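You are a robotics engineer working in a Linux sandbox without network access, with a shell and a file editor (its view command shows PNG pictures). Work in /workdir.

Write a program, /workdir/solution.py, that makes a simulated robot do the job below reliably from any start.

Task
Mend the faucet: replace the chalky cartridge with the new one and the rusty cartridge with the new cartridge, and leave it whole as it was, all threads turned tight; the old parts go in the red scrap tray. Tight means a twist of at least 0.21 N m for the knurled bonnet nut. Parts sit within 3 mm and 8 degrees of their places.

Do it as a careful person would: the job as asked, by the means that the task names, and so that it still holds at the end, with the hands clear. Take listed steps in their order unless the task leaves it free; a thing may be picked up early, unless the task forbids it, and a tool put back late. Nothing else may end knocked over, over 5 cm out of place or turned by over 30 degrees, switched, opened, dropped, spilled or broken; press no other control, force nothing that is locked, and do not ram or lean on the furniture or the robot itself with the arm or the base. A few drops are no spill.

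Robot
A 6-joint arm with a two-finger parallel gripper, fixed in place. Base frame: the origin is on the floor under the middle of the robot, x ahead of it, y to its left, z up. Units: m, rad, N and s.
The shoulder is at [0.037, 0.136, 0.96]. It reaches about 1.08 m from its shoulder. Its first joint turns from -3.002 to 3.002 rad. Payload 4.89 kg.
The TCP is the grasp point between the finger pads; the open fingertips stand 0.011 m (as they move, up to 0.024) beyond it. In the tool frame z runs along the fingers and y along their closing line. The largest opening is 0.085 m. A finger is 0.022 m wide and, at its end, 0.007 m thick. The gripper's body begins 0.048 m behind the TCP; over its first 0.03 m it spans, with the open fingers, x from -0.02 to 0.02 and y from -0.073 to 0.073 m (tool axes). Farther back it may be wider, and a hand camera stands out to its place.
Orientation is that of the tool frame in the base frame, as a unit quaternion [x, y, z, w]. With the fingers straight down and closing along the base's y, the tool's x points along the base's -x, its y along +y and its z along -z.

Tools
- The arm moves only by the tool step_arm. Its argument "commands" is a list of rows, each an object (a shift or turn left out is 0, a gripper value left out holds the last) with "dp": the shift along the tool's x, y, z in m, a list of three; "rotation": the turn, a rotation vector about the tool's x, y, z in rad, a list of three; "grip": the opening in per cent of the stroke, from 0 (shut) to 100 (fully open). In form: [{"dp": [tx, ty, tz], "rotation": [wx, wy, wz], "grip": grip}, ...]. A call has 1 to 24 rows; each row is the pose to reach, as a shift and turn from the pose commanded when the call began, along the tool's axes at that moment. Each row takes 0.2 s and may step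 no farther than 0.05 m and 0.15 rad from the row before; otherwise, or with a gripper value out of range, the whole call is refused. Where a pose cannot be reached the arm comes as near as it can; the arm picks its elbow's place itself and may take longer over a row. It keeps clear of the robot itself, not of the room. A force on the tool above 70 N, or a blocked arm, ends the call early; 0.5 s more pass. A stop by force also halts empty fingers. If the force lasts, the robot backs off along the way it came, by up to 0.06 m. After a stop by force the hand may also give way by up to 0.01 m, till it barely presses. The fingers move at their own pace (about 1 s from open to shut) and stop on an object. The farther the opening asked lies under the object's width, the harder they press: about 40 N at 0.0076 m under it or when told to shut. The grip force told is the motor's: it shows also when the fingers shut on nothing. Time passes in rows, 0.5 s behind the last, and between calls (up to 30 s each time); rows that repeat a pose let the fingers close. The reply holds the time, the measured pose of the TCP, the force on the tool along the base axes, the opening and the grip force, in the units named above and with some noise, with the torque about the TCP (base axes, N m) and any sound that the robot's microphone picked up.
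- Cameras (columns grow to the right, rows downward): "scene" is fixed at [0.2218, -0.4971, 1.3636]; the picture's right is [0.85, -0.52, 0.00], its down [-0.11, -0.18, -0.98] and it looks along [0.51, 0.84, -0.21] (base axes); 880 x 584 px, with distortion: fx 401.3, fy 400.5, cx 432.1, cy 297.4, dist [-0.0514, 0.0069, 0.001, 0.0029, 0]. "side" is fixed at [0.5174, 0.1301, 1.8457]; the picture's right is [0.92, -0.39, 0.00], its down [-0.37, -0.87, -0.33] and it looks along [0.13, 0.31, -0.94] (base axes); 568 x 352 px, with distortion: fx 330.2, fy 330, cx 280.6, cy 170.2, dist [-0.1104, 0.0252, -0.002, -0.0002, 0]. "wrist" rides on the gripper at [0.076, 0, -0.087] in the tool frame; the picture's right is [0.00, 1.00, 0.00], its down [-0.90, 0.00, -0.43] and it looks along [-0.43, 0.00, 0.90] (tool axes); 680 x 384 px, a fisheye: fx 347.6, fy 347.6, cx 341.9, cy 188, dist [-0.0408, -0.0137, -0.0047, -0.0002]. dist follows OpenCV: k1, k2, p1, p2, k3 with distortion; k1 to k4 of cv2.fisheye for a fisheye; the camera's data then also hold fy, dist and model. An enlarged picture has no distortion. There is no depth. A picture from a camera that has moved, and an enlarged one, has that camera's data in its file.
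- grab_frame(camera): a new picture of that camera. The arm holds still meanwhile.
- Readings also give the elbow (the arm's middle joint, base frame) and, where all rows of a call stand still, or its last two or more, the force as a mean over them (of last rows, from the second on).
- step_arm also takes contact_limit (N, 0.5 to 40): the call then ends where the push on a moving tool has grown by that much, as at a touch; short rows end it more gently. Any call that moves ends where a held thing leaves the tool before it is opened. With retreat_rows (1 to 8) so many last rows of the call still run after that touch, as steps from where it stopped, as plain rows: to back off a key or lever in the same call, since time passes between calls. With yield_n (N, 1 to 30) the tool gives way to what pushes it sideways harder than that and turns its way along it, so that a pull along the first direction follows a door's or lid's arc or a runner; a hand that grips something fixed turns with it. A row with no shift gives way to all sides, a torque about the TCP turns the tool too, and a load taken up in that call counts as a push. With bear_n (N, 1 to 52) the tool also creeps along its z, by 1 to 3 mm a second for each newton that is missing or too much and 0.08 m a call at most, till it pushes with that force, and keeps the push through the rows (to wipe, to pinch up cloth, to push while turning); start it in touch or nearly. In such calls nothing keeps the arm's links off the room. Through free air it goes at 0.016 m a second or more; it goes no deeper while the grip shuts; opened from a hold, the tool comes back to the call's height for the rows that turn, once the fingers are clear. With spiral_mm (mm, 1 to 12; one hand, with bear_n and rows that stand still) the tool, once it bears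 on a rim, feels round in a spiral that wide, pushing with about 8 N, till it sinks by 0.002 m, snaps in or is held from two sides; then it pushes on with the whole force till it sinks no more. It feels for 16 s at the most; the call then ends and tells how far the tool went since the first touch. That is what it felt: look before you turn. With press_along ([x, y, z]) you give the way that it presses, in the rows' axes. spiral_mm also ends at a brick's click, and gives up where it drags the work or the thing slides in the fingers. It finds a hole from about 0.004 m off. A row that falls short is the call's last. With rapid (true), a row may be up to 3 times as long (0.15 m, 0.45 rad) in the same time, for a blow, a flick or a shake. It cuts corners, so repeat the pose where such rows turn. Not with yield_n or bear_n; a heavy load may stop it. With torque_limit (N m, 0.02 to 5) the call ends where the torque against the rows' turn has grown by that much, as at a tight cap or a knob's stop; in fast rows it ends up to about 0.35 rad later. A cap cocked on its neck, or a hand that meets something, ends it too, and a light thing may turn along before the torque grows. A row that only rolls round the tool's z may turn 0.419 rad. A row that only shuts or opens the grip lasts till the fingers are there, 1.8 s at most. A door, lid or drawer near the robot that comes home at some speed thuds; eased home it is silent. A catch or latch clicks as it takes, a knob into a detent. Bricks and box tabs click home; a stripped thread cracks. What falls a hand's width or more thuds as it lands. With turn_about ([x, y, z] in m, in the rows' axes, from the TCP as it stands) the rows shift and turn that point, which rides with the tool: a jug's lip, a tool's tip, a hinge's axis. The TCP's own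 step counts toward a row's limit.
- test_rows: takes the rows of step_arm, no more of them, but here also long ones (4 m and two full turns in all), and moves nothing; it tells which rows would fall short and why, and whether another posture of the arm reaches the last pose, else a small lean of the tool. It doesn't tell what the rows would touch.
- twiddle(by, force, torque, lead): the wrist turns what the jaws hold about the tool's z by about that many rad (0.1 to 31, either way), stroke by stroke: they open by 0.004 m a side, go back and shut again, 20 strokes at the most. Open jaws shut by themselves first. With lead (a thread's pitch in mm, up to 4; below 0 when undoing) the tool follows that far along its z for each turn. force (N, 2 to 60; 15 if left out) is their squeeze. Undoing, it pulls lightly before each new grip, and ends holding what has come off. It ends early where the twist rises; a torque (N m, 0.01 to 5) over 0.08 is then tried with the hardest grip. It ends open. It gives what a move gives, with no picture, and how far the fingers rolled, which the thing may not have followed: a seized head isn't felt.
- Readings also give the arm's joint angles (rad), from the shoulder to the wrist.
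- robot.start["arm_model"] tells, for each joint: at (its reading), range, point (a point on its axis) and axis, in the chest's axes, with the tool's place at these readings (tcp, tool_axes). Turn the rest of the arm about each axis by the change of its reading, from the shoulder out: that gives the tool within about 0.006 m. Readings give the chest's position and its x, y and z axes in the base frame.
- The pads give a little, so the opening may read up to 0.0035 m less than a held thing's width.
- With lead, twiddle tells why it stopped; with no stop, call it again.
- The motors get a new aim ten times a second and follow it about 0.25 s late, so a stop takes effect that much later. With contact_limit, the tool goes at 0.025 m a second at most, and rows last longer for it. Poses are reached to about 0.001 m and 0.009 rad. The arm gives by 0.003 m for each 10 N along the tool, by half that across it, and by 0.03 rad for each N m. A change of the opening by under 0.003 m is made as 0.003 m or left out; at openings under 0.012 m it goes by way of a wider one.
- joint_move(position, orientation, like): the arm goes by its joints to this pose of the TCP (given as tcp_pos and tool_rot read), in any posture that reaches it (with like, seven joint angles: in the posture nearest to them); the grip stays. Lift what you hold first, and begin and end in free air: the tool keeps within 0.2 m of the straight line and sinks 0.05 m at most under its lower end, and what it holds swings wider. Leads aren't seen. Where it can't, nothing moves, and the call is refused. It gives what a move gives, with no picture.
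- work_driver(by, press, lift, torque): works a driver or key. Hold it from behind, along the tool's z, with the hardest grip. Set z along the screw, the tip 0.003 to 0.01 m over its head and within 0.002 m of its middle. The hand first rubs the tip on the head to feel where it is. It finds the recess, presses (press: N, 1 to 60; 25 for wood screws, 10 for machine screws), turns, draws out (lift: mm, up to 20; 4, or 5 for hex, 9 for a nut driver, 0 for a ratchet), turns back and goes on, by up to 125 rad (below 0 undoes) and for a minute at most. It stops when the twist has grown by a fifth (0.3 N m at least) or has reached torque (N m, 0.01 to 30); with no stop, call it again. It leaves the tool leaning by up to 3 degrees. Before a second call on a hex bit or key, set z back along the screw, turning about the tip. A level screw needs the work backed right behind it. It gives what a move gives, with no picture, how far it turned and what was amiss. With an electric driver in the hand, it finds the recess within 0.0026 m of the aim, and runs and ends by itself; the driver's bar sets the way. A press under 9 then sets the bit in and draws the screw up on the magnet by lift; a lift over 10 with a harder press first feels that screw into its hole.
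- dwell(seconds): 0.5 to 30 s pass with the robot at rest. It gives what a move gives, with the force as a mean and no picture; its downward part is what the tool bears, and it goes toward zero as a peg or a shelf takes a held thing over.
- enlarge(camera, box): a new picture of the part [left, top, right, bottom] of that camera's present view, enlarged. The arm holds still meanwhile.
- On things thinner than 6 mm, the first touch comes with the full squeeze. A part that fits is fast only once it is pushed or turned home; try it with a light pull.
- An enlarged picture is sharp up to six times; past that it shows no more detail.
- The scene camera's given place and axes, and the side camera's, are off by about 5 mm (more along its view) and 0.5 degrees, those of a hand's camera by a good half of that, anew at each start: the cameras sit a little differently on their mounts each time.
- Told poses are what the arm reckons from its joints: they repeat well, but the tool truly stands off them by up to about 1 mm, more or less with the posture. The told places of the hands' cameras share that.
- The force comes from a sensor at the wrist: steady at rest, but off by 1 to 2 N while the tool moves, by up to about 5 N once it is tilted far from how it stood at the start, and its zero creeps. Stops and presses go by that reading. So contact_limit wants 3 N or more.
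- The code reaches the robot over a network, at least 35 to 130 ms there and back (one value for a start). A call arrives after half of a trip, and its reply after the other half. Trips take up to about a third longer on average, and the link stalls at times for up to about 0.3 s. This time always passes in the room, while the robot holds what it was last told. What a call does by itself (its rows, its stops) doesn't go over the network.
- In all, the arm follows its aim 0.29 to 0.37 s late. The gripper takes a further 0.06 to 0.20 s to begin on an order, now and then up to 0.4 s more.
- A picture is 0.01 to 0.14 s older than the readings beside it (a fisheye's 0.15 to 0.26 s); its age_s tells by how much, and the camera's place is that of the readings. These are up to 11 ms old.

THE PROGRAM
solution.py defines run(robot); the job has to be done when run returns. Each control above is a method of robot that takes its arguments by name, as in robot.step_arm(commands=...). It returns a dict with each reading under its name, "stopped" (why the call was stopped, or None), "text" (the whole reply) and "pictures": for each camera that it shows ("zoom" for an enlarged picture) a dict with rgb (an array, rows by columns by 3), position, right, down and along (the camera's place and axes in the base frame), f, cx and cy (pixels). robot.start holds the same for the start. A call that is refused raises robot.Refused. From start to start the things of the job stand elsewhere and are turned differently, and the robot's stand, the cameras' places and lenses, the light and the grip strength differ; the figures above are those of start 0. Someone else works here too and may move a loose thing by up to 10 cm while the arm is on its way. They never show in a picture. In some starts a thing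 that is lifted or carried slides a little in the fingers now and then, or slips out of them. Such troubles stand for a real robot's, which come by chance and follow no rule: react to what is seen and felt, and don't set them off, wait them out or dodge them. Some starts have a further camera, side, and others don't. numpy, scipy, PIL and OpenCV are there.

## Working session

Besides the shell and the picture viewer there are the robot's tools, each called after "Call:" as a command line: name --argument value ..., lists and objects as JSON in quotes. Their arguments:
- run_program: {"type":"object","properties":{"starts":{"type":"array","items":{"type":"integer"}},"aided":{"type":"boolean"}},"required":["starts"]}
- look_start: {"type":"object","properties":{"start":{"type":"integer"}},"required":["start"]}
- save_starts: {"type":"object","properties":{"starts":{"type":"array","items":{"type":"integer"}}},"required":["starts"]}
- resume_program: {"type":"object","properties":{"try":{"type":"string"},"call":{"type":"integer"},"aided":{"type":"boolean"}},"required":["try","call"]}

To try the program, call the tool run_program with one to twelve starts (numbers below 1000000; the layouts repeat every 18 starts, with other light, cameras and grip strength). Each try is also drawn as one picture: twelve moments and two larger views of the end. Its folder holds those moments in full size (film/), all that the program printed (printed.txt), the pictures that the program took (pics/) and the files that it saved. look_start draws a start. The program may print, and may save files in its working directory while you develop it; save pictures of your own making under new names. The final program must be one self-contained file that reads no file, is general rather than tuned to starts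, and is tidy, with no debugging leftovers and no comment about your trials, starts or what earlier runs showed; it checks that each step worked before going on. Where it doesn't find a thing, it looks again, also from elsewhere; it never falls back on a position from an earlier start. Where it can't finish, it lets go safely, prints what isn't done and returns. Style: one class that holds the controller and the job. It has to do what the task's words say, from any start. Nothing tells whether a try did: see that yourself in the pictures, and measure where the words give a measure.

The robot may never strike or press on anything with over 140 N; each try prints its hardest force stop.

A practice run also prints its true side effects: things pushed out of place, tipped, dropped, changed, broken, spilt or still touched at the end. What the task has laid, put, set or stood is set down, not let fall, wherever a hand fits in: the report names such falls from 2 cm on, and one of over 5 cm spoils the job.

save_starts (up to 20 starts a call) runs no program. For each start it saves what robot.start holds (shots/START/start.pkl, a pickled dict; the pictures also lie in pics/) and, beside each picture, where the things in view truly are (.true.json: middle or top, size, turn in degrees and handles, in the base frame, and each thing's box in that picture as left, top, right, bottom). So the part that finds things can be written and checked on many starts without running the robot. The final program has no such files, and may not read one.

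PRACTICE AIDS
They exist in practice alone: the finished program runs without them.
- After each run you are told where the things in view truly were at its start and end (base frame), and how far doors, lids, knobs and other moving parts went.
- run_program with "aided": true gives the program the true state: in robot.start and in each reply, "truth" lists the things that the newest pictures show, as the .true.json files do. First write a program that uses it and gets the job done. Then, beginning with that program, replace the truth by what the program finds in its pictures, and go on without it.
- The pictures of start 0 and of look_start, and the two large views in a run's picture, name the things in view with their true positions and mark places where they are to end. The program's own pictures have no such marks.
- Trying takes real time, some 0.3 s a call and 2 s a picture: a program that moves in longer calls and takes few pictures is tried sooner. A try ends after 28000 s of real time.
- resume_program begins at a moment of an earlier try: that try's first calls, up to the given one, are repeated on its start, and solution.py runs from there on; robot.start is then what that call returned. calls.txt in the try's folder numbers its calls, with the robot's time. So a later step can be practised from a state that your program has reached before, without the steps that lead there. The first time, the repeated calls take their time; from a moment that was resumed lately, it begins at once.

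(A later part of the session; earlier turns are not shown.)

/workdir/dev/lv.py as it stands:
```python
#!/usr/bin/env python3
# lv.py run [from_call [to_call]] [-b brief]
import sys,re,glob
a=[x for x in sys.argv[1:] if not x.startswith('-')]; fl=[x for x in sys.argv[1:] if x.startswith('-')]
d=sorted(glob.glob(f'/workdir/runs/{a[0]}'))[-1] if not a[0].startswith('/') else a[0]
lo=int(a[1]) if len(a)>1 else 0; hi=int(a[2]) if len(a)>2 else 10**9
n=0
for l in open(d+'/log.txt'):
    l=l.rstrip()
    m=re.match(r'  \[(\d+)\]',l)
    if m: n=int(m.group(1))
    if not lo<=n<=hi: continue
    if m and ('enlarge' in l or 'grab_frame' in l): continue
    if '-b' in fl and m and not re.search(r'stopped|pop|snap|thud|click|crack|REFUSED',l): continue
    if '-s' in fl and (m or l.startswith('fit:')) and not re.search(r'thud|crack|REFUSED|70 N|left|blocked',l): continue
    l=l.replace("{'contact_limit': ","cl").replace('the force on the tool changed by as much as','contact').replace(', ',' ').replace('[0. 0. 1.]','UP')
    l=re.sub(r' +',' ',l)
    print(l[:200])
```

```bash
cd /workdir/dev && sed -n 1240,1562p main.py
```

```text
            valve.mapped = True

    def bare(self):
        """The smooth cells that hang together with the table just behind the faucet."""
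        middle, along, back = self.frame()
        right, behind = (self.grid - middle) @ along, (self.grid - middle) @ back
        labels, _ = ndimage.label(ndimage.binary_opening(self.smooth & ~self.over_deck(self.grid), iterations=2))
        votes = np.bincount(labels[(np.abs(right) < 0.2) & (np.abs(behind - 0.15) < 0.05)], minlength=2)
        return labels == 1 + votes[1:].argmax()

    def to_grid(self, view, mask, level):
        """Lay a picture's mask on the grid at this level; what the hand hides is left out."""
        points = np.dstack([self.grid[..., :2], np.full(self.grid.shape[:2], level)]).reshape(-1, 3)
        shown = self.sample(mask.astype(np.float32), self.project(view, points)) > 0.5
        shown[shown] = ~self.behind_fingers(view, points[shown])
        if self.held is not None:
            eye = self.camera(view)[0]
            shown[shown] = self.trace(self.held, self.held.foot, self.held.axis, eye, points[shown] - eye)[0] == HOLE
        return shown.reshape(self.grid.shape[:2])

    def lettering(self, handle, turn=0.0, half=42):
        """A square of a handle's cap as last seen, at this turn from the faucet's long axis."""
        _, along, _ = self.frame()
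        axes = np.array([along, np.cross(UP, along)]) @ (self.swing(UP, handle.axis) @ self.spin(turn * UP)).T
        ticks = 0.0002 * np.arange(-half, half + 1)
        square = handle.foot + handle.height * handle.axis + np.dstack(np.meshgrid(ticks, ticks)) @ axes
        tones = np.nan_to_num(self.sample(self.tone(handle.view, handle.colour), self.project(handle.view, square)))
        return (tones - ndimage.gaussian_filter(tones, 8)).astype(np.float32)

    def cap_turn(self, handle):
        """By how much a handle is turned from the way it first stood on the faucet, if its word can be read."""
        turns = np.radians(np.arange(-180, 180, 2))
        matches = [cv2.matchTemplate(self.lettering(handle, turn, 50), handle.word, cv2.TM_CCOEFF_NORMED).max()
                   for turn in turns]
        return turns[np.argmax(matches)] if max(matches) > 0.6 else 0.0

    # ------------------------------------------------------------------ pictures and fitting

    def shoot(self, point=None, radius=None):
        """A picture of the hand camera: all of it, or enlarged round a point."""
        if point is None:
            return self.make_view(self.robot.grab_frame(camera="wrist")["pictures"]["wrist"])
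        as_at_start = self.lens.tcp + self.lens.tool @ ((point - self.tcp) @ self.tool)
        size = np.array(self.lens.rgb.shape[1::-1])
        distance = np.linalg.norm(as_at_start - self.lens.told[0])
        half = int(np.clip(self.lens.focal[0] * radius / distance, 57, size[1] / 2))
        centre = np.clip(self.project(self.lens, as_at_start), half, size - half).astype(int)
        box = [*(centre - half).tolist(), *(centre + half).tolist()]
        return self.make_view(self.robot.enlarge(camera="wrist", box=box)["pictures"]["zoom"])

    def make_view(self, picture):
        axes = np.column_stack([picture["right"], picture["down"], picture["along"]])
        return Record(rgb=picture["rgb"], told=(np.array(picture["position"]), Rotation.from_matrix(axes).as_matrix()),
                      focal=np.array([picture["f"], picture.get("fy", picture["f"])]),
                      centre=np.array([picture["cx"], picture["cy"]]),
                      bend=[*picture["dist"][::-1], 1] if picture.get("model") == "fisheye" else None,
                      tcp=self.tcp, tool=self.tool, width=self.width, tones={})

    def camera(self, view):
        place, axes = view.told
        return place + axes @ self.mount[:3], axes @ self.spin(self.mount[3:])

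    def project(self, view, points):
        place, axes = self.camera(view)
        local = (points - place) @ axes
        if view.bend is None:
            return local[..., :2] / np.maximum(local[..., 2:], 1e-6) * view.focal + view.centre
        off = np.linalg.norm(local[..., :2], axis=-1, keepdims=True) + 1e-12
        angle = np.arctan2(off, local[..., 2:])
        bent = np.where(angle < 1.1, angle * np.polyval(view.bend, angle ** 2), 10.0)
        return local[..., :2] / off * bent * view.focal + view.centre

    def rays(self, view, pixels):
        plane = (pixels - view.centre) / view.focal
        if view.bend is not None:
            angle = bent = np.linalg.norm(plane, axis=-1, keepdims=True) + 1e-12
            for _ in range(6):
                angle = np.minimum(bent / np.polyval(view.bend, angle ** 2), 1.3)
            plane = plane / bent * np.tan(angle)
        return np.concatenate([plane, np.ones_like(plane[..., :1])], axis=-1) @ self.camera(view)[1].T

    def balance(self, colours):
        """Take the camera's colour cast from pixels that are mostly grey."""
        colours = colours[(colours.max(1) < 250) & (colours.min(1) > 50)].astype(float)
        if len(colours) > 100:
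            self.cast = np.median(colours / colours.mean(1, keepdims=True), axis=0)

    def tone(self, view, colour):
        """How red, blue or brassy each pixel is, whatever the light."""
        if colour not in view.tones:
            rgb = cv2.GaussianBlur((view.rgb / self.cast).astype(np.float32), (0, 0), 0.8 if view.bend else 1.5)
            r, g, b = np.moveaxis(rgb, 2, 0)
            grey = (r + g + b) / 3
            tones = {"red": np.minimum(r - g, r - b) - 0.5 * np.abs(g - b),
                     "blue": np.minimum(b - r, 2 * (b - g)),
                     "brass": np.minimum(r - b, 2 * (g - b))}
            view.tones[colour] = tones[colour] / (grey + 0.25 * np.percentile(grey, 85))
        return view.tones[colour]

    @staticmethod
    def sample(image, pixels):
        return ndimage.map_coordinates(image, [pixels[..., 1], pixels[..., 0]], order=1, cval=np.nan)

    @staticmethod
    def trace(part, foot, axis, eye, rays):
        """The surface that each ray meets first (HOLE for none), and at what multiple of the ray."""
        low, high, radius, surface = np.array(part.shape).T
        height, climb = (eye - foot) @ axis, (rays @ axis)[:, None] + 1e-12
        start, across = eye - foot - height * axis, rays - climb * axis
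        a, b = (across ** 2).sum(1)[:, None] + 1e-18, (across @ start)[:, None]
        square = b * b - a * (start @ start - radius ** 2)
        root = np.sqrt(np.maximum(square, 0))
        ends = (low - height) / climb, (high - height) / climb
        enter = np.maximum((-b - root) / a, np.minimum(*ends))
        leave = np.minimum((-b + root) / a, np.maximum(*ends))
        enter[(square < 0) | (enter > leave)] = np.inf
        solid = enter.copy()
        for hole in 2 * np.flatnonzero(surface == HOLE).tolist():
            inside = (solid > enter[:, [hole]] - 1e-9) & (solid < leave[:, [hole]])
            solid = np.where(inside, leave[:, [hole]], solid)
        solid[(solid > leave - 1e-9) | (surface == HOLE)] = np.inf
        depth = solid.min(1)
        return np.where(np.isfinite(depth), surface[solid.argmin(1)], HOLE), depth

    @staticmethod
    def behind_box(eye, points, corners):
        ends = (np.array(corners)[:, None] - eye) / (points - eye + 1e-12)
        return ends.min(0).max(1) < np.minimum(ends.max(0).min(1), 1.0)

    def behind_fingers(self, view, points):
        eye, points = ((places - view.tcp) @ view.tool for places in (self.camera(view)[0], points))
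        inner, tip = view.width / 2 - 0.0007, self.tip_reach(view.width) + 0.002
        boxes = np.array([[[-0.0125, inner, -0.02], [0.0125, inner + 0.016, tip]],
                          [[-0.021, inner, -0.08], [0.021, inner + 0.04, tip - 0.04]]])
        return np.any([self.behind_box(eye, points, box * [1, side, 1]) for box in boxes for side in (1, -1)], axis=0)

    def behind_deck(self, view, points):
        middle, along, back = self.frame()
        axes = np.column_stack([along, back, UP])
        eye, points = ((places - middle) @ axes for places in (self.camera(view)[0], points))
        half = np.array(DECK_HALF_SIZE)
        return self.behind_box(eye, points, [[*-half, TABLE], [*half, DECK - 0.01]])

    def outline(self, view, part, foot, axis):
        """Points, pixels and outward normals of the border of a part's colour, and which of them are in sight."""
        eye = self.camera(view)[0]
        toward = eye - foot - (eye - foot) @ axis * axis + 1e-9
        near = self.unit(toward)
        side = np.cross(axis, near)
        points, tangents = [], []
        for low, high, radius, _ in part.shape:
            angles = np.linspace(0, 2 * np.pi, int(radius * 6000), endpoint=False)[:, None]
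            for height in (low, high) if high - low > 3e-4 else (high,):
                points.append(foot + height * axis + radius * (np.cos(angles) * near + np.sin(angles) * side))
                tangents.append(np.cos(angles) * side - np.sin(angles) * near)
            graze = min(radius / np.linalg.norm(toward), 1.0)
            heights = np.arange(low + 0.0007, high, 0.001)[:, None]
            for sign in (1, -1):
                points.append(foot + heights * axis + radius * (graze * near + sign * np.sqrt(1 - graze ** 2) * side))
                tangents.append(axis + 0 * heights)
        points, tangents = np.vstack(points), np.vstack(tangents)
        pixels = self.project(view, points)
        normals = self.unit((self.project(view, points + 1e-4 * tangents) - pixels)[:, ::-1] * [1, -1])
        ahead, behind = (self.trace(part, foot, axis, eye, self.rays(view, pixels + sign * normals))[0] == PAINT
                         for sign in (0.4, -0.4))
        normals[ahead] *= -1
        points, pixels, normals = (values[ahead != behind] for values in (points, pixels, normals))
        seen = ~self.behind_fingers(view, points)
        if self.valves:
            seen &= ~self.behind_deck(view, points)
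        for other in self.parts:
            if not (other is part or other.lost) and self.span(other.foot - foot) < 0.06:
                seen &= self.trace(other, other.foot, other.axis, eye, points - eye)[1] > 0.999
        return points, pixels, normals, seen

    def edges(self, view, part, foot, axis, reach):
        """Outline points in sight, the way across the edge, how far off it lies, its weight; and their full count."""
        points, pixels, normals, seen = self.outline(view, part, foot, axis)
        slopes = np.column_stack([((self.project(view, points + nudge) - pixels) * normals).sum(1)
                                  for nudge in 1e-5 * SPACE]) / 1e-5
        scales = np.linalg.norm(slopes, axis=1, keepdims=True)
        steps = np.linspace(-reach, reach, 41)
        spread = np.maximum(1.0, reach / 12 * scales)
        inner, outer = (self.sample(self.tone(view, part.colour),
                                    pixels[:, None] + (steps * scales + sign * spread)[..., None] * normals[:, None])
                        for sign in (-1, 1))
        seen &= np.isfinite(inner + outer).all(1)
        drops = (inner - outer)[seen]
        best = np.clip((drops * (1 - 0.6 * (steps / reach) ** 2)).argmax(1), 1, 39)
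        before, peak, after = (drops[np.arange(len(drops)), best + k] for k in (-1, 0, 1))
        finer = np.clip((before - after) / np.minimum(2 * (before - 2 * peak + after), -1e-9), -1, 1)
        weights = np.clip(peak / min(0.08, 0.5 * part.strength) - 0.15, 0, 1)
        return points[seen], (slopes / scales)[seen], steps[best] + finer * reach / 20, weights, len(seen)

    def fit(self, part, views, foot, axis, shift=SPACE, tilt=FIXED, reach=0.005, calibrate=False):
        """Draw a part's outline onto the colour edges.

        The quality is the share of the outline that then lies on an edge; the merit also grows with its length.
        """
        for reach in np.geomspace(reach, 0.0008, 7):
            middle = foot + axis * part.height / 2
            rows, offsets, weights, count = [], [], [], 0
            for view in views:
                points, across, offset, weight, length = self.edges(view, part, foot, axis, reach)
                count += length
                row = [across @ shift.T, 25 * np.cross(points - middle, across) @ tilt.T]
                if calibrate:
                    eye, axes = self.camera(view)
                    row += [-across @ axes, -2 * np.cross(points - eye, across) @ axes]
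                rows.append(np.hstack(row))
                offsets.append(offset)
                weights.append(weight)
            rows, offsets, weights = np.vstack(rows), np.concatenate(offsets), np.concatenate(weights)
            if len(rows) < 25:
                return Record(foot=foot, axis=axis, middle=middle, views=views, quality=0.0, merit=0.0)
            step = np.zeros(rows.shape[1])
            for spread in reach * np.array([1.0, 0.5, 0.3, 0.2]):
                weighted = rows.T * weights / (1 + ((offsets - rows @ step) / spread) ** 2) ** 2
                step = np.linalg.solve(weighted @ rows + 0.02 * np.eye(len(step)), weighted @ offsets)
            moves, turns, mount = np.split(step, [len(shift), len(shift) + len(tilt)])
            axis = self.spin(25 * turns @ tilt) @ axis
            foot = middle + moves @ shift - axis * part.height / 2
            if calibrate:
                self.mount = self.mount + mount * [1, 1, 1, 2, 2, 2]
        hits = np.sum(weights * (np.abs(offsets - rows @ step) < 0.0004))
        return Record(foot=foot, axis=axis, middle=middle, views=views,
                      quality=hits / max(len(rows), 0.5 * count), merit=hits - 0.3 * len(rows))

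    # ------------------------------------------------------------------ geometry

    @staticmethod
    def make_part(kind, name, colour, strength, foot=None):
        return Record(**kind, name=name, colour=colour, strength=strength, foot=foot, axis=UP,
                      lost=False, tried=[], twist=0.0)

    def frame(self):
        """The faucet's middle at the height of the seat, the way from hot to cold, and the way to its back."""
        hot, cold = (valve.foot for valve in self.valves)
        middle, along = (hot + cold) / 2, self.unit((cold - hot) * [1, 1, 0])
        back = np.cross(UP, along)
        return middle, along, back * np.sign(back @ (middle - self.shoulder))

    def over_deck(self, points):
        middle, along, back = self.frame()
        return (np.abs((points - middle) @ np.column_stack([along, back])) < DECK_HALF_SIZE).all(-1)

    def lay(self, part, point, axis, level):
        """Take a part to rest at this level with its middle over a point."""
        part.axis = axis
        part.foot = np.append((point - axis * part.height / 2)[:2], self.seat + level - self.lowest(part, axis))

    def rides(self, part, valve):
        return part.axis[2] > 0.94 and self.span(self.middle(part) - valve.foot) < 0.007

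    @staticmethod
    def upright(part):
        return part.axis[2] > 0.9

    @staticmethod
    def middle(part):
        return part.foot + part.axis * part.height / 2

    def top(self, part):
        return part.foot[2] - self.lowest(part, -part.axis)

    @staticmethod
    def lowest(part, axis):
        """The height of a part's lowest point over its foot."""
        return min(min(low * axis[2], high * axis[2]) - radius * np.hypot(*axis[:2])
                   for low, high, radius, _ in part.shape)

    def resting_axes(self, part):
        return [UP, -UP] + [self.resting_axis(part, self.flat(k * np.pi / 12)) for k in range(24)]

    def resting_axis(self, part, axis):
        """The nearest axis with which a part rests on level ground."""
        if abs(axis[2]) > 0.7:
            return np.sign(axis[2]) * UP
        return self.unit(self.unit(axis * [1, 1, 0]) + part.lying * UP)

    def bearing(self, place):
        return np.arctan2((place - self.shoulder)[..., 1], (place - self.shoulder)[..., 0])

    @staticmethod
    def facing(heading, lean=0.0):
        """The tool pointing down, its camera looking toward the heading and its fingers leaning that way."""
        return Rotation.from_euler("ZY", [heading, -lean]).as_matrix() @ np.diag([-1.0, 1.0, -1.0])

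    @classmethod
    def swing(cls, start, end):
        """The least rotation from one direction to another."""
        normal = np.cross(start, end)
        angle = np.arctan2(np.linalg.norm(normal, axis=-1), (start * end).sum(-1))
        return cls.spin(cls.unit(normal) * angle[..., None])

    @classmethod
    def square(cls, direction, axis):
        """The direction nearest to the given one that is square to an axis."""
        return cls.unit(direction - (direction @ axis)[..., None] * axis)

    @staticmethod
    def spin(vector):
        return Rotation.from_rotvec(vector).as_matrix()

    @staticmethod
    def meet(eye, ray, level):
        return eye + ray * (level - eye[2]) / min(ray[2], -1e-6)

    @staticmethod
    def flat(angle):
        return np.stack([np.cos(angle), np.sin(angle), np.zeros_like(angle)], -1)

    @staticmethod
    def span(vector):
        return np.hypot(vector[..., 0], vector[..., 1])

    @staticmethod
    def unit(vector):
        return vector / (np.linalg.norm(vector, axis=-1, keepdims=True) + 1e-15)


def run(robot):
    FaucetJob(robot).run()
```

```bash
cd /workdir/dev && cat tv.sh; cat mc.py; cat t6.py; cat inj.py p.py; cat drop.py; ./tv.sh 029_start504 620 700 230 | cut -c1-260 | head -70
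```

```text
#!/bin/bash
# tv.sh run from to : the story without fits
python3 /workdir/dev/lv.py $1 $2 $3 -s | grep -E "PRINT|TRUTH|^search|^pick|plan_grasp|thud|crack" | sed 's/Trouble while trying to //; s/new cartridge/nc/; s/  */ /g' | cut -c1-${4:-170}
import sys,time,numpy as np
from off import *
from main import *
def setup(mid,yaw):
    j=Run('022_start0').job; j.seat=0.8245
    al=np.array([np.cos(yaw),np.sin(yaw),0]); mid=np.array([*mid,j.seat])
    for s,side in ((-1,'hot'),(1,'cold')):
        f=mid+s*0.102*al
        v=j.make_part(VALVE,side,'brass',.3,f); h=j.make_part(HANDLE,side+' handle','red',.1,f)
        j.valves.append(v); j.parts+=[v]+([h] if s>0 else [])
    steps=np.arange(-0.6,0.6,CELL)
    j.grid=np.stack(np.meshgrid(steps,steps,0.0,indexing='ij'),-1)[:,:,0]+j.frame()[0]
    j.smooth=np.ones(j.grid.shape[:2],bool)
    return j
def against(j,kind,normal,wall,pos,th):
    p=j.make_part(kind,'c','brass',.1); t=np.cross(UP,normal)
    ax=j.resting_axis(p,np.cos(th)*t+np.sin(th)*normal)
    j.lay(p,pos,ax,TABLE)
    lo=min(min(l*(ax@normal),h*(ax@normal))-r*np.sqrt(1-(ax@normal)**2) for l,h,r,_ in p.shape)+(p.foot-j.frame()[0])@normal
    p.foot=p.foot+(wall-lo)*normal
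    return p
if __name__=='__main__':
    j=setup((0.36,0.61),-0.35); m,al,bk=j.frame()
    kind=dict(c=OLD_CARTRIDGE,h=HANDLE,n=NUT)[sys.argv[1]]
    for nm,n,w,pos in [(f"back+{c}",bk,.065+c/1e3,m-0.05*al) for c in (0,5,10)]:
        out=[]; t=time.time()
        for d in (-90,-70,-55,-45,-38,-32,-26,-20,-14,-7,0,7,14,20,26,32,38,45,60,90):
            p=against(j,kind,n,w,pos,np.radians(d))
            try: g=j.plan_grasp(p); out.append(f'{d}:{g.width*1e3:.0f}/{(g.opening-g.width)*1e3:.0f}/{g.cost:.1f}')
            except RuntimeError: out.append(f'{d}:XX')
        print(nm,' '.join(out),f'{time.time()-t:.0f}s')
from mc import *
j=setup((0.384,0.676),np.radians(-49))
p=j.make_part(HANDLE,'h','red',.1); p.foot=np.array([0.5533,0.9095,0.7825]); p.axis=np.array([-0.7142,-0.7,0])
zones=j.zones(j.relief(p))
for price,places,tools,width in list(j.grasp_options(p))[:3]:
    z=tools[...,2]; lean=np.arccos(np.minimum(-z[:,2],1))
    ok=j.reaches(places-HOVER*z,tools)&j.reaches(places+0.015*UP,tools)
    pts=j.hand_points(places,tools,width+PLAY); n=7*24
    gh=j.gap(pts[:,:-n],zones[1]); ga=j.gap(pts[:,-n:],zones[1])
    print('width',width,'reach',ok.sum(),'hand ok',(ok&(gh>0)).sum(),'arm ok',(ok&(ga>0)).sum())
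    for k in np.flatnonzero(ok&(gh>0))[:12]: print('  lean %.2f'%lean[k],z[k],'gh %.3f ga %.3f'%(gh[k],ga[k]),'stretch %.3f'%j.posture(places[k],z[k]).stretch, j.posture(places[k],z[k]).joints[2])
LIMIT=1700
import random as _rd
def scenario(job, px):
    """drops things on purpose while they are carried, to practise the recovery"""
    rnd = _rd.Random(int(abs(px.start['tcp_pos'][0]) * 1e4) + globals().get('SEED', 0)); send = job.send; count = {}
    def lossy(poses, **o):
        p = job.held
        if p is not None and not o and len(poses) > 6 and job.span(poses[-1][0] - job.aim[0]) > 0.04 and count.get(p.name, 0) < MAXD and rnd.random() < PROB.get(p.name.split()[-2 if 'cartridge' in p.name else -1], 0):
            count[p.name] = count.get(p.name, 0) + 1
            k = rnd.randrange(1, min(len(poses) - 3, 22)); start, axes = job.aim
            rows = [{"dp": ((a - start) @ axes).tolist(), "rotation": Rotation.from_matrix(axes.T @ b).as_rotvec().tolist()} for a, b in poses[:k + 2]]
            for r in rows[k:]: r['grip'] = min(100, (job.width + 0.012) / 0.085 * 100)
            job.read(px.step_arm(commands=rows)); job.aim = poses[k + 1]
            px.dwell(seconds=1.0); job.grip(0.0); print('INJECTED drop', p.name, poses[k][0].round(3))
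            job.aim = job.tcp, job.tool
            return 'the held thing left the tool'
        return send(poses, **o)
    job.send = lossy
    job.run()
PROB=dict(handle=.4,nut=.4,new=.35,chalky=.5,rusty=.5); MAXD=1; SEED=0
LIMIT=800
import random as _rd
def scenario(job, px):
    """drops one kind of part near obstacles again and again, and takes it up again"""
    rnd = _rd.Random(int(abs(px.start['tcp_pos'][0]) * 1e4) + SEED)
    if not (job.carry_out('find', job.find_faucet, ()) and job.carry_out('spares', job.find_spares, ())): return
    job.map_table(job.valves[0]); res = []
    def take(part):
        def step():
            job.pick(part, job.locate(part)); job.lift(limit=40); return True
        return job.carry_out('take', step, ())
    parts = job.spares[:] if KIND == 'c' else [job.valves[0].handle]
    for p in parts: p.valve = job.valves[0]
    part = parts.pop()
    if not take(part): return
    for k in range(N):
        m, al, bk = job.frame()
        where = rnd.choice(WHERE)
        r, b, h = dict(back=(rnd.uniform(-.15, .08), rnd.uniform(.09, .11), TABLE), left=(rnd.uniform(-.2, -.185), rnd.uniform(.02, .07), TABLE),
                       deck=(rnd.uniform(-.07, .07), rnd.uniform(0, .06), DECK))[where]
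        axis = job.resting_axis(part, part.axis); tool = job.align(np.zeros(3), axis, job.aim[1])[1]
        foot = m + r * al + b * bk + (max(h + 0.035, DECK + 0.005) - job.lowest(part, axis)) * UP - axis * [1, 1, 0] * part.height / 2
        try:
            foot, axis, tool = job.plan_placing(foot[None], axis, wary=False)
            place, tool = job.align(foot, axis, tool)
            if where == 'back' and abs(axis[2]) < 0.7:
                # set it rolling toward the wall
                turn = job.swing(job.unit(axis * [1, 1, 0]), job.spin(rnd.uniform(-.8, .8) * UP) @ al * np.sign(axis @ al))
                axis2 = turn @ axis; f2 = m + r * al + 0.125 * bk + (TABLE + 0.006 - job.lowest(part, axis2)) * UP - axis2 * [1, 1, 0] * part.height / 2
                place, tool = job.align(f2, axis2, turn @ tool)
                if not job.reaches(place, tool): raise RuntimeError('reach')
                job.travel(place, tool)
                shift = -bk @ tool
                rows = [{'dp': (shift * 0.003 * (i + 1)).tolist(), 'grip': 0 if i < 1 else 100 * min(job.width + 0.004, .085) / .085} for i in range(3)]
                job.read(px.step_arm(commands=rows)); job.aim = job.tcp, job.tool; job.rests = 0; job.held = None
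                job.push(job.aim[0] + 0.05 * UP - 0.015 * bk, job.aim[1], step=0.015)
            else:
                job.travel(place, tool); job.held = None; job.grip(job.width + 0.012)
        except RuntimeError as e:
            res.append('skip')
            if job.held is None and not take(part): break
            continue
        px.dwell(seconds=2.0)
        job.lay(part, job.middle(part), axis, TABLE); part.lost = True; job.release(); n0 = px.n
        ok = take(part); res.append(f"{where[0]}{n0}{'+' if ok else 'FAIL'}{px.n - n0}")
        if not ok:
            if not parts: break
            part.lost = False; part = parts.pop()
            if not take(part): break
    print(' '.join(res)); job.recover()
SEED=1; KIND='c'; N=10; WHERE=['back','back','back','back','back','deck']
TRUTH cold handle [0.857 0.479 0.782] yaw 75.0 tilt 89
TRUTH blue parts tray [0.951 0.344 0.77] yaw -43.0 tilt 0
PRINT put on the cold handle: the cold handle slipped out
TRUTH cold handle [0.898 0.577 0.782] yaw -111.0 tilt 89
TRUTH cold handle [0.906 0.601 0.782] yaw -113.0 tilt 89
search cold handle [0.7679 0.3921 0.761 ] UP
plan_grasp: cold handle [0.8983 0.5982 0.7843] z[ 0.3982 0.3623 -0.8427] y[-0.684 0.7294 -0.0095] w0.07988642456704884 useful False cost 4.36
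plan_grasp: cold handle [0.9011 0.5916 0.7854] z[ 0.2187 0.6267 -0.7479] y[-0.9476 0.3194 -0.0095] w0.0711 useful False cost 4.34
plan_grasp: cold handle [0.8995 0.5975 0.7843] z[ 0.3996 0.3607 -0.8427] y[-0.681 0.7322 -0.0095] w0.07988642456704884 useful False cost 4.36
plan_grasp: cold handle [0.8995 0.5975 0.7843] z[ 0.3996 0.3607 -0.8427] y[-0.681 0.7322 -0.0095] w0.07988642456704884 useful False cost 4.36
pick cold handle [0.8723 0.6132 0.7838] [ 0.9422 -0.335 0.0095]
PRINT put on the cold handle: no room to put the cold handle
TRUTH cold handle [0.569 0.537 1.067] yaw 37.0 tilt 108
TRUTH cold handle [0.703 0.267 1.067] yaw 13.0 tilt 108
PRINT Trouble while recovering: no room to put the cold handle
TRUTH cold handle [0.702 0.267 0.995] yaw 13.0 tilt 108
TRUTH cold handle [0.703 0.267 0.924] yaw 13.0 tilt 108
TRUTH cold handle [0.907 0.28 0.799] yaw -162.0 tilt 168
TRUTH rusty cartridge [0.9 0.102 0.796] yaw -79.0 tilt 0
TRUTH red scrap tray [0.903 0.142 0.772] yaw -73.0 tilt 0
TRUTH blue parts tray [0.953 0.346 0.77] yaw -43.0 tilt 0
TRUTH cold handle [0.899 0.274 0.795] yaw -166.0 tilt 180
search cold handle [0.6798 0.2929 1.0806] [ 0.6502 -0.6894 -0.3195]
```

```bash
cd /workdir/dev && ./tv.sh 029_start504 700 2500 200 | grep -v plan_grasp | head -40; python3 lv.py 029_start504 1080 1125 | grep -E "^fit|plan_grasp|pick|PRINT" | cut -c1-200 | tail -30
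```

```text
TRUTH chalky cartridge [0.892 0.158 0.796] yaw -94.0 tilt 0
search cold handle [0.4312 0.4989 0.7854] [0.6631 0.5977 0.4507]
PRINT put on the cold handle: cannot find the cold handle
search cold handle [0.4312 0.4989 0.7854] [0.6631 0.5977 0.4507]
search cold handle [0.4335 0.507 0.7754] [0.5938 0.5761 0.5616]
search cold handle [0.4709 0.5087 0.8244] [-0.6484 -0.618 -0.4446]
search cold handle [0.4723 0.5119 0.8176] [-0.6402 -0.6198 -0.4539]
search cold handle [0.4348 0.5083 0.7747] [0.5833 0.5615 0.5869]
search cold handle [0.4377 0.4898 0.787 ] [0.6486 0.5569 0.5188]
PRINT put on the cold handle: cannot make out the cold handle
search cold handle [0.4337 0.5107 0.7712] [0.6245 0.557 0.5475]
fit: [1120] cold handle q0.21 m-84 [0.9309 0.4129 0.765 ] [0.4824 0.5683 0.6665] err[ 49.1 159.1 -6.3]
fit: [1120] cold handle q0.19 m-106 [0.9503 0.4454 0.7938] [-0.4855 -0.6783 -0.5515] err[ 34. 147.3 -20.8]
fit: [1120] cold handle q0.22 m-84 [0.9311 0.4134 0.7646] [0.4803 0.5676 0.6687] err[ 49.2 159.5 -6.7]
fit: [1120] cold handle q0.12 m-46 [0.95 0.445 0.7939] [-0.4876 -0.675 -0.5537] err[ 33.7 147. -20.8]
fit: [1120] cold handle q0.28 m-5 [0.9515 0.4397 0.7982] [-0.4876 -0.675 -0.5537] err[ 35.2 141.8 -16.4]
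fit: [1120] cold handle q0.29 m-3 [0.9483 0.4433 0.7957] [-0.4876 -0.675 -0.5537] err[ 32. 145.4 -19. ]
fit: [1120] cold handle q0.25 m-12 [0.9239 0.4081 0.7609] [-0.7187 0.6889 0.0942] err[ -0.7 158.6 -30.8]
fit: [1120] cold handle q0.23 m-18 [0.9254 0.4056 0.7623] [-0.7187 0.6889 0.0942] err[ 0.9 156.1 -29.3]
fit: [1120] cold handle q0.38 m23 [0.9257 0.41 0.7629] [-0.7187 0.6889 0.0942] err[ 1.2 160.5 -28.8]
fit: [1120] cold handle q0.01 m-101 [0.9285 0.3954 0.7875] [-0.5522 0.8336 -0.0096] err[ 9.9 151. -7.9]
fit: [1120] cold handle q0.33 m7 [0.931 0.4025 0.7768] [-0.5522 0.8336 -0.0096] err[ 12.4 158.1 -18.6]
fit: [1120] cold handle q0.43 m34 [0.9256 0.3943 0.7877] [-0.5522 0.8336 -0.0096] err[ 7. 149.9 -7.7]
fit: [1120] cold handle q0.06 m-82 [0.9321 0.4124 0.7646] [0.4824 0.5683 0.6665] err[ 50.2 158.6 -6.7]
fit: [1120] cold handle q0.32 m5 [0.9271 0.4063 0.776 ] [0.4824 0.5683 0.6665] err[ 45.3 152.5 4.6]
fit: [1120] cold handle q0.44 m43 [0.9315 0.4117 0.7657] [0.4824 0.5683 0.6665] err[ 49.6 157.9 -5.7]
fit: [1120] cold handle q0.12 m-46 [0.9499 0.445 0.794 ] [-0.4855 -0.6783 -0.5515] err[ 33.7 146.9 -20.6]
fit: [1120] cold handle q0.25 m-16 [0.9501 0.4388 0.8 ] [-0.4855 -0.6783 -0.5515] err[ 33.9 140.7 -14.5]
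fit: [1120] cold handle q0.30 m-1 [0.9481 0.4434 0.7957] [-0.4855 -0.6783 -0.5515] err[ 31.9 145.3 -18.9]
fit: [1120] cold handle q0.09 m-69 [0.9289 0.4143 0.7658] [0.4803 0.5676 0.6687] err[ 47. 160.4 -5.5]
fit: [1120] cold handle q0.30 m2 [0.9273 0.4065 0.7758] [0.4803 0.5676 0.6687] err[ 45.3 152.6 4.6]
fit: [1120] cold handle q0.38 m29 [0.9311 0.4117 0.766 ] [0.4803 0.5676 0.6687] err[ 49.1 157.8 -5.3]
PRINT Trouble while trying to put on the cold handle: cannot find the cold handle
fit_handle == cold valve call 1121
fit: [1125] cold handle q0.67 m131 [0.4292 0.5151 0.7915] [0.6932 0.6686 0.2692] err[-155.2 90.8 -59. ]
fit: [1125] cold handle q0.68 m137 [0.4633 0.5477 0.8058] [-0.6927 -0.6682 -0.2713] err[-170.3 76. -63.8]
fit: [1125] cold handle q0.72 m198 [0.4336 0.5108 0.79 ] [0.6942 0.6721 0.2575] err[-150.8 86.6 -60.9]
fit: [1125] cold handle q0.49 m58 [0.4314 0.5064 0.8002] [0.6693 0.7215 0.1774] err[-153.8 84. -53.5]
fit: [1125] cold handle q0.35 m17 [0.4721 0.5468 0.7735] [-0.7387 -0.6631 -0.121 ] err[-163.2 75.3 -90.8]
fit: [1125] cold handle q0.40 m27 [0.4645 0.5435 0.8368] [-0.5724 -0.5158 -0.6374] err[-164.8 77.2 -45.8]
fit: [1125] cold handle q0.14 m-58 [0.4231 0.4797 0.746 ] [0.4645 0.6154 0.6368] err[-169.4 53.5 -91.4]
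```

```bash
cd /workdir/dev && cat pv.py mont.py; python3 lv.py 029_start504 690 900 | grep -E "grab_frame|enlarge|^search|PRINT" | cut -c1-100 | head -30; ls ../runs/029_start504 | head
```

```text
#!/usr/bin/env python3
# pv.py run cols width call... : montage of the pictures of my call numbers
import sys,glob,pickle,os
sys.path.insert(0,'/workdir/dev')
def picmap(d):
    st,log=pickle.load(open(d+'/replies.pkl','rb'))
    ns=[i+1 for i,(n,kw,r) in enumerate(log) if n in('grab_frame','enlarge') and isinstance(r,dict)]
    fs=sorted((f for f in glob.glob(d+'/pics/*.png') if not os.path.basename(f).startswith('000')),key=lambda f:int(os.path.basename(f).split('_')[0]))
    return dict(zip(ns,fs[len(fs)-len(ns):])),log,st
if __name__=='__main__':
    from mont import mont
    d=sorted(glob.glob(f'/workdir/runs/{sys.argv[1]}'))[-1]
    m,_,_=picmap(d)
    mont('/workdir/pics/m.png',[m[int(c)] for c in sys.argv[4:]],int(sys.argv[2]),int(sys.argv[3]))
import sys
from PIL import Image, ImageDraw
import os
def mont(out, files, cols=3, w=600):
    ims=[Image.open(f).convert('RGB') for f in files]
    ims=[im.resize((w,int(im.height*w/im.width)),Image.LANCZOS) for im in ims]
    rows=[ims[i:i+cols] for i in range(0,len(ims),cols)]
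    H=sum(max(i.height for i in r) for r in rows)
    M=Image.new('RGB',(w*min(cols,len(ims)),H)); y=0;k=0
    for r in rows:
        for j,im in enumerate(r):
            M.paste(im,(j*w,y)); ImageDraw.Draw(M).text((j*w+3,y+3),'/'.join(files[k].split('/')[-2:]),fill=(0,255,0)); k+=1
        y+=max(i.height for i in r)
    M.save(out)
if __name__=='__main__':
    mont(sys.argv[1], sys.argv[4:], int(sys.argv[2]), int(sys.argv[3]))
search cold handle [0.4312 0.4989 0.7854] [0.6631 0.5977 0.4507]
calls.txt
film
film.png
log.txt
pics
printed.txt
replies.pkl
solution.py
```

```bash
cd /workdir/dev && awk '/\[6[5-9][0-9]\]|\[7[0-9][0-9]\]|\[8[0-9][0-9]\]/' ../runs/029_start504/log.txt | grep -E "grab_frame|^fit" | sed 's/cold handle//' | cut -c1-130 | awk '!/^fit/ || / q0\.[5-9]/' | head -60
```

```text
fit: [650]  q0.89 m181 [0.8723 0.6132 0.7838] [ 0.9422 -0.335   0.0095] err[-0.2  0.3  2.2]
fit: [650]  q0.95 m204 [0.8727 0.6137 0.7825] [ 0.9389 -0.3435  0.0241] err[-0.   0.5  1.4]
fit: [650]  q0.55 m75 [0.871  0.6139 0.7942] [ 0.9635 -0.2672 -0.0181] err[-0.8  3.4 11.6]
fit: [650]  q0.99 m177 [0.9192 0.5984 0.7833] [-0.9416  0.336  -0.0207] err[-20.2   9.3   0.6]
  [659] grab_frame 
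  [661] grab_frame 
fit: [672] hot handle q0.99 m456 [0.6092 0.4485 0.8255] [0. 0. 1.] err[0.2 0.5 1. ]
fit: [672] hot handle q0.99 m456 [0.6092 0.4485 0.8255] [0. 0. 1.] err[0.2 0.5 1. ]
fit: [678] cold nut q0.78 m143 [0.6992 0.2656 0.8462] [0. 0. 1.] err[0.2 0.6 1.4]
fit: [678] cold nut q0.78 m143 [0.6992 0.2656 0.8462] [0. 0. 1.] err[0.2 0.6 1.4]
  [682] grab_frame 
fit: [687]  q0.81 m253 [0.424  0.5158 0.7822] [0.6976 0.67   0.2538] err[-160.2   91.6  -68.8]
fit: [687]  q0.81 m252 [0.4249 0.5136 0.7847] [0.6964 0.6774 0.2369] err[-159.4   89.6  -66.9]
fit: [687]  q0.81 m249 [0.4585 0.5485 0.7953] [-0.697  -0.6707 -0.2535] err[-175.3   76.7  -73.7]
fit: [687]  q0.74 m215 [0.4322 0.5116 0.769 ] [0.695  0.6795 0.2348] err[-152.2   87.7  -82.7]
fit: [687]  q0.66 m136 [0.432 0.512 0.771] [0.7045 0.6591 0.2631] err[-152.    87.4  -79.6]
fit: [694]  q0.50 m51 [0.4266 0.5221 0.7617] [0.6965 0.6703 0.2561] err[-157.7   97.9  -89.2]
fit: [694]  q0.77 m229 [0.4305 0.5117 0.775 ] [0.6965 0.6703 0.2561] err[-153.8   87.5  -75.9]
fit: [694]  q0.51 m55 [0.4299 0.5168 0.7631] [0.6994 0.677  0.229 ] err[-154.2   92.8  -88.7]
fit: [694]  q0.73 m210 [0.4316 0.5123 0.7681] [0.6994 0.677  0.229 ] err[-152.5   88.4  -83.7]
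fit: [694]  q0.72 m189 [0.4645 0.5455 0.7868] [-0.6969 -0.6689 -0.2586] err[-169.3   73.7  -82.4]
fit: [694]  q0.72 m178 [0.4305 0.5147 0.7651] [0.6931 0.6822 0.2328] err[-153.9   91.   -86.6]
fit: [694]  q0.76 m224 [0.4305 0.5158 0.7641] [0.6945 0.6709 0.2599] err[-153.8   91.6  -86.7]
fit: [694]  q0.55 m77 [0.4826 0.5286 0.7922] [-0.6631 -0.6353 -0.3957] err[-149.9   58.   -81.9]
fit: [694]  q0.76 m223 [0.4643 0.5456 0.7867] [-0.6956 -0.6709 -0.2568] err[-169.4   73.8  -82.4]
fit: [694]  q0.73 m184 [0.4308 0.5114 0.7753] [0.6979 0.6679 0.2584] err[-153.4   87.1  -75.5]
fit: [694]  q0.76 m222 [0.4648 0.5449 0.7876] [-0.6956 -0.6707 -0.2576] err[-168.9   73.1  -81.5]
  [712] grab_frame 
fit: [714]  q0.59 m138 [0.8421 0.3211 0.7873] [0.5458 0.6152 0.5688] err[-37.5  68.9  12.5]
fit: [715]  q0.78 m234 [0.4351 0.5067 0.7781] [0.6879 0.6627 0.296 ] err[-149.5   82.2  -71.4]
fit: [715]  q0.80 m241 [0.4349 0.5064 0.778 ] [0.6871 0.6707 0.2795] err[-149.7   82.2  -72.1]
fit: [715]  q0.75 m190 [0.4687 0.54   0.7918] [-0.6872 -0.6639 -0.295 ] err[-164.7   68.4  -78.7]
fit: [715]  q0.79 m237 [0.435  0.507  0.7776] [0.6879 0.6624 0.2966] err[-149.6   82.5  -71.9]
fit: [715]  q0.79 m236 [0.469  0.5394 0.7925] [-0.6884 -0.6619 -0.2966] err[-164.5   67.9  -78. ]
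fit: [715]  q0.76 m188 [0.429  0.5104 0.7833] [0.6919 0.6648 0.2817] err[-155.4   86.   -66.7]
fit: [721]  q0.54 m66 [0.4419 0.5165 0.7549] [0.6473 0.6396 0.4146] err[-144.1   91.2  -90.3]
fit: [721]  q0.70 m129 [0.4438 0.5188 0.7519] [0.6328 0.6122 0.4741] err[-142.7   92.5  -91.3]
fit: [721]  q0.51 m66 [0.4733 0.5397 0.7905] [-0.6548 -0.6171 -0.4364] err[-159.    69.8  -85. ]
fit: [721]  q0.72 m127 [0.4419 0.5208 0.7508] [0.6472 0.6158 0.4494] err[-144.2   94.7  -93.2]
fit: [721]  q0.74 m155 [0.4751 0.5494 0.7753] [-0.6231 -0.6019 -0.4994] err[-156.    80.1 -102.4]
fit: [721]  q0.80 m241 [0.4339 0.509  0.7741] [0.6888 0.6701 0.2765] err[-150.6   84.8  -76.1]
fit: [721]  q0.70 m139 [0.4748 0.5488 0.7756] [-0.635  -0.6139 -0.469 ] err[-156.8   79.  -101.1]
fit: [721]  q0.50 m57 [0.4384 0.5151 0.7624] [0.6546 0.6161 0.4381] err[-147.3   88.9  -82.1]
fit: [721]  q0.60 m146 [0.4737 0.5352 0.7898] [-0.6911 -0.6681 -0.2757] err[-159.9   63.5  -80. ]
fit: [729]  q0.59 m136 [0.8411 0.3234 0.7857] [0.5461 0.6156 0.5682] err[-38.5  71.3  10.9]
fit: [729]  q0.54 m114 [0.8817 0.3546 0.7998] [-0.5461 -0.6156 -0.5682] err[-36.7  58.8 -15.4]
fit: [729]  q0.59 m136 [0.8423 0.322  0.7862] [0.5463 0.6154 0.5682] err[-37.3  69.8  11.3]
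fit: [729]  q0.51 m90 [0.8823 0.3542 0.7995] [-0.5474 -0.6162 -0.5664] err[-36.1  58.4 -15.6]
  [732] grab_frame 
fit: [735]  q0.54 m98 [0.8855 0.3876 0.8509] [0.5731 0.647  0.5029] err[  6.9 136.6  73.7]
fit: [735]  q0.54 m85 [0.8879 0.3894 0.8461] [0.5735 0.6488 0.5001] err[  9.3 138.4  68.8]
fit: [736]  q0.51 m71 [0.9671 0.3381 0.8231] [0.5914 0.6309 0.5021] err[89.1 86.5 45.9]
fit: [737]  q0.69 m158 [0.4352 0.5081 0.7791] [ 0.7113  0.6931 -0.1169] err[-148.5   84.7  -85.1]
fit: [737]  q0.67 m157 [0.4722 0.5415 0.7764] [-0.7169 -0.6917  0.0867] err[-162.3   69.   -80.6]
fit: [737]  q0.51 m57 [0.4719 0.5461 0.7726] [-0.796  -0.5994 -0.0845] err[-165.4   76.8  -90.4]
fit: [737]  q0.75 m181 [0.4503 0.4973 0.8089] [ 0.7179  0.6888 -0.1008] err[-133.2   73.7  -54.7]
fit: [737]  q0.67 m145 [0.4326 0.5109 0.7741] [ 0.7188  0.6901 -0.0842] err[-150.9   87.4  -88.9]
fit: [737]  q0.53 m86 [0.4938 0.5223 0.8212] [-0.6401 -0.756   0.1365] err[-138.    47.5  -34. ]
fit: [745]  q0.62 m154 [0.4499 0.4961 0.7967] [ 0.7168  0.6914 -0.0903] err[-133.6   72.7  -66.5]
fit: [745]  q0.56 m103 [0.4321 0.5105 0.7671] [ 0.723   0.6851 -0.0893] err[-151.2   86.9  -96. ]
```

```bash
cd /workdir/dev && python3 pv.py 029_start504 3 520 682 687 694 712 714 732
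```

```text
(no output)
```

View /workdir/pics/m.png

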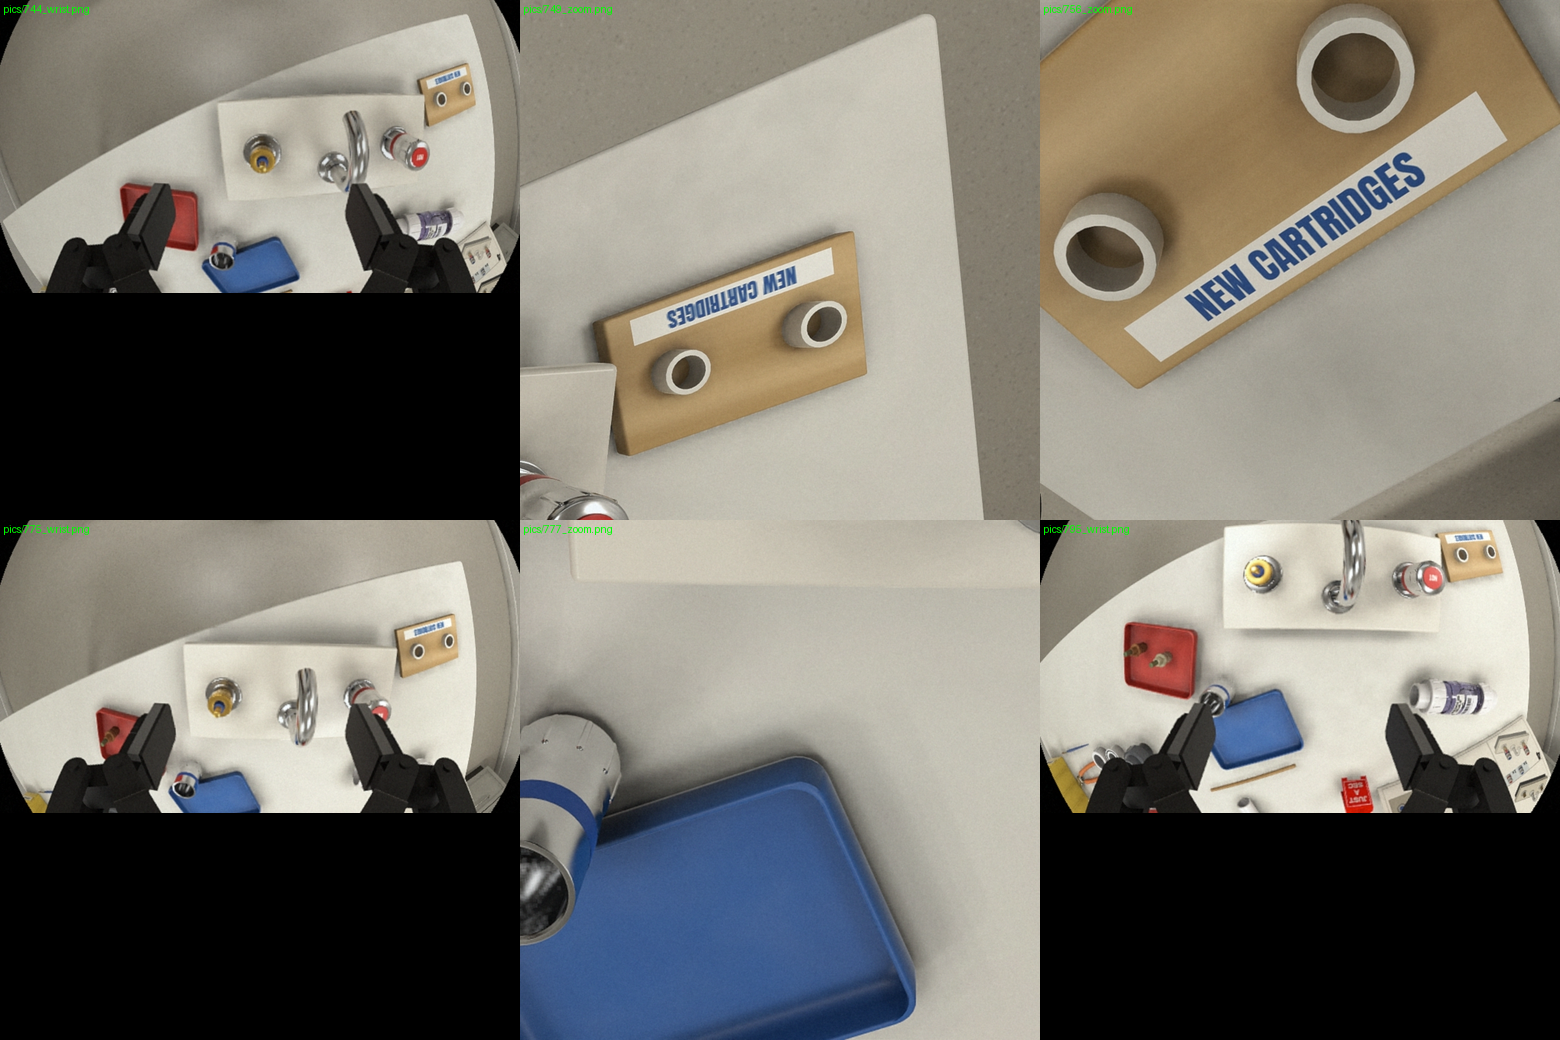

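```bash
cd /workdir/dev && cat off.py ed.py; grep -l "^search cold handle\|^search hot handle" ../runs/02[589]_start*/log.txt | wc -l; nproc; free -g | head -2
```

```text
"""offline helpers"""
import sys,pickle,glob,numpy as np,importlib
sys.path.insert(0,'/workdir/dev')
from PIL import Image
import main as M
from pv import picmap
np.set_printoptions(precision=4,suppress=True,linewidth=200)
class R:
    class Refused(Exception): pass
class Run:
    def __init__(s,name):
        s.d=sorted(glob.glob(f'/workdir/runs/{name}'))[-1]
        s.pics,s.log,s.start=picmap(s.d); r=R(); r.start=s.start; s.job=M.FaucetJob(r)
        import re
        for l in open(s.d+'/log.txt'):
            m=re.match(r'calibrate: mount \[(.*?)\] cast \[(.*?)\]',l)
            if m: s.job.mount=np.array(m[1].split(),float)/1e3; s.job.cast=np.array(m[2].split(),float)
    def view(s,n):
        k=n-1
        while s.log[k][0]!='step_arm' and k>0: k-=1
        s.job.read(s.log[k][2])
        p=dict(list(s.log[n-1][2]['pictures'].values())[0]); p['rgb']=np.array(Image.open(s.pics[n]).convert('RGB'))
        return s.job.make_view(p)
    def truth(s,n): return s.log[n-1][2].get('truth',[])
import cv2
def overlay(j,v,part,foot,axis,name,size=None):
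    im=np.ascontiguousarray(np.clip(v.rgb*(170/np.percentile(v.rgb,80)),0,255).astype(np.uint8)).copy()
    _,px,_,seen=j.outline(v,part,foot,axis); px=px[seen]
    for p in px: cv2.circle(im,(int(round(p[0])),int(round(p[1]))),1,(0,255,0),-1)
    Image.fromarray(im).save(name); return name
import re
class Ed:
    def __init__(s, f='/workdir/dev/main.py'): s.f=f; s.t=open(f).read()
    def rep(s,a,b):
        assert s.t.count(a)==1, (s.t.count(a), a); s.t=s.t.replace(a,b)
    def method(s,name,body):
        m=re.search(r'(    @\w+\n)?    def %s\(.*?(?=\n    (def |@|# ---)|\n\ndef )'%name,s.t,re.S); assert m,name
        s.t=s.t[:m.start()]+(body.strip('\n')+'\n' if body.strip() else '')+s.t[m.end()+(0 if body.strip() else 1):]
    def save(s): open(s.f,'w').write(s.t)
21
2
               total        used        free      shared  buff/cache   available
Mem:               3           0           3           0           0           3
```

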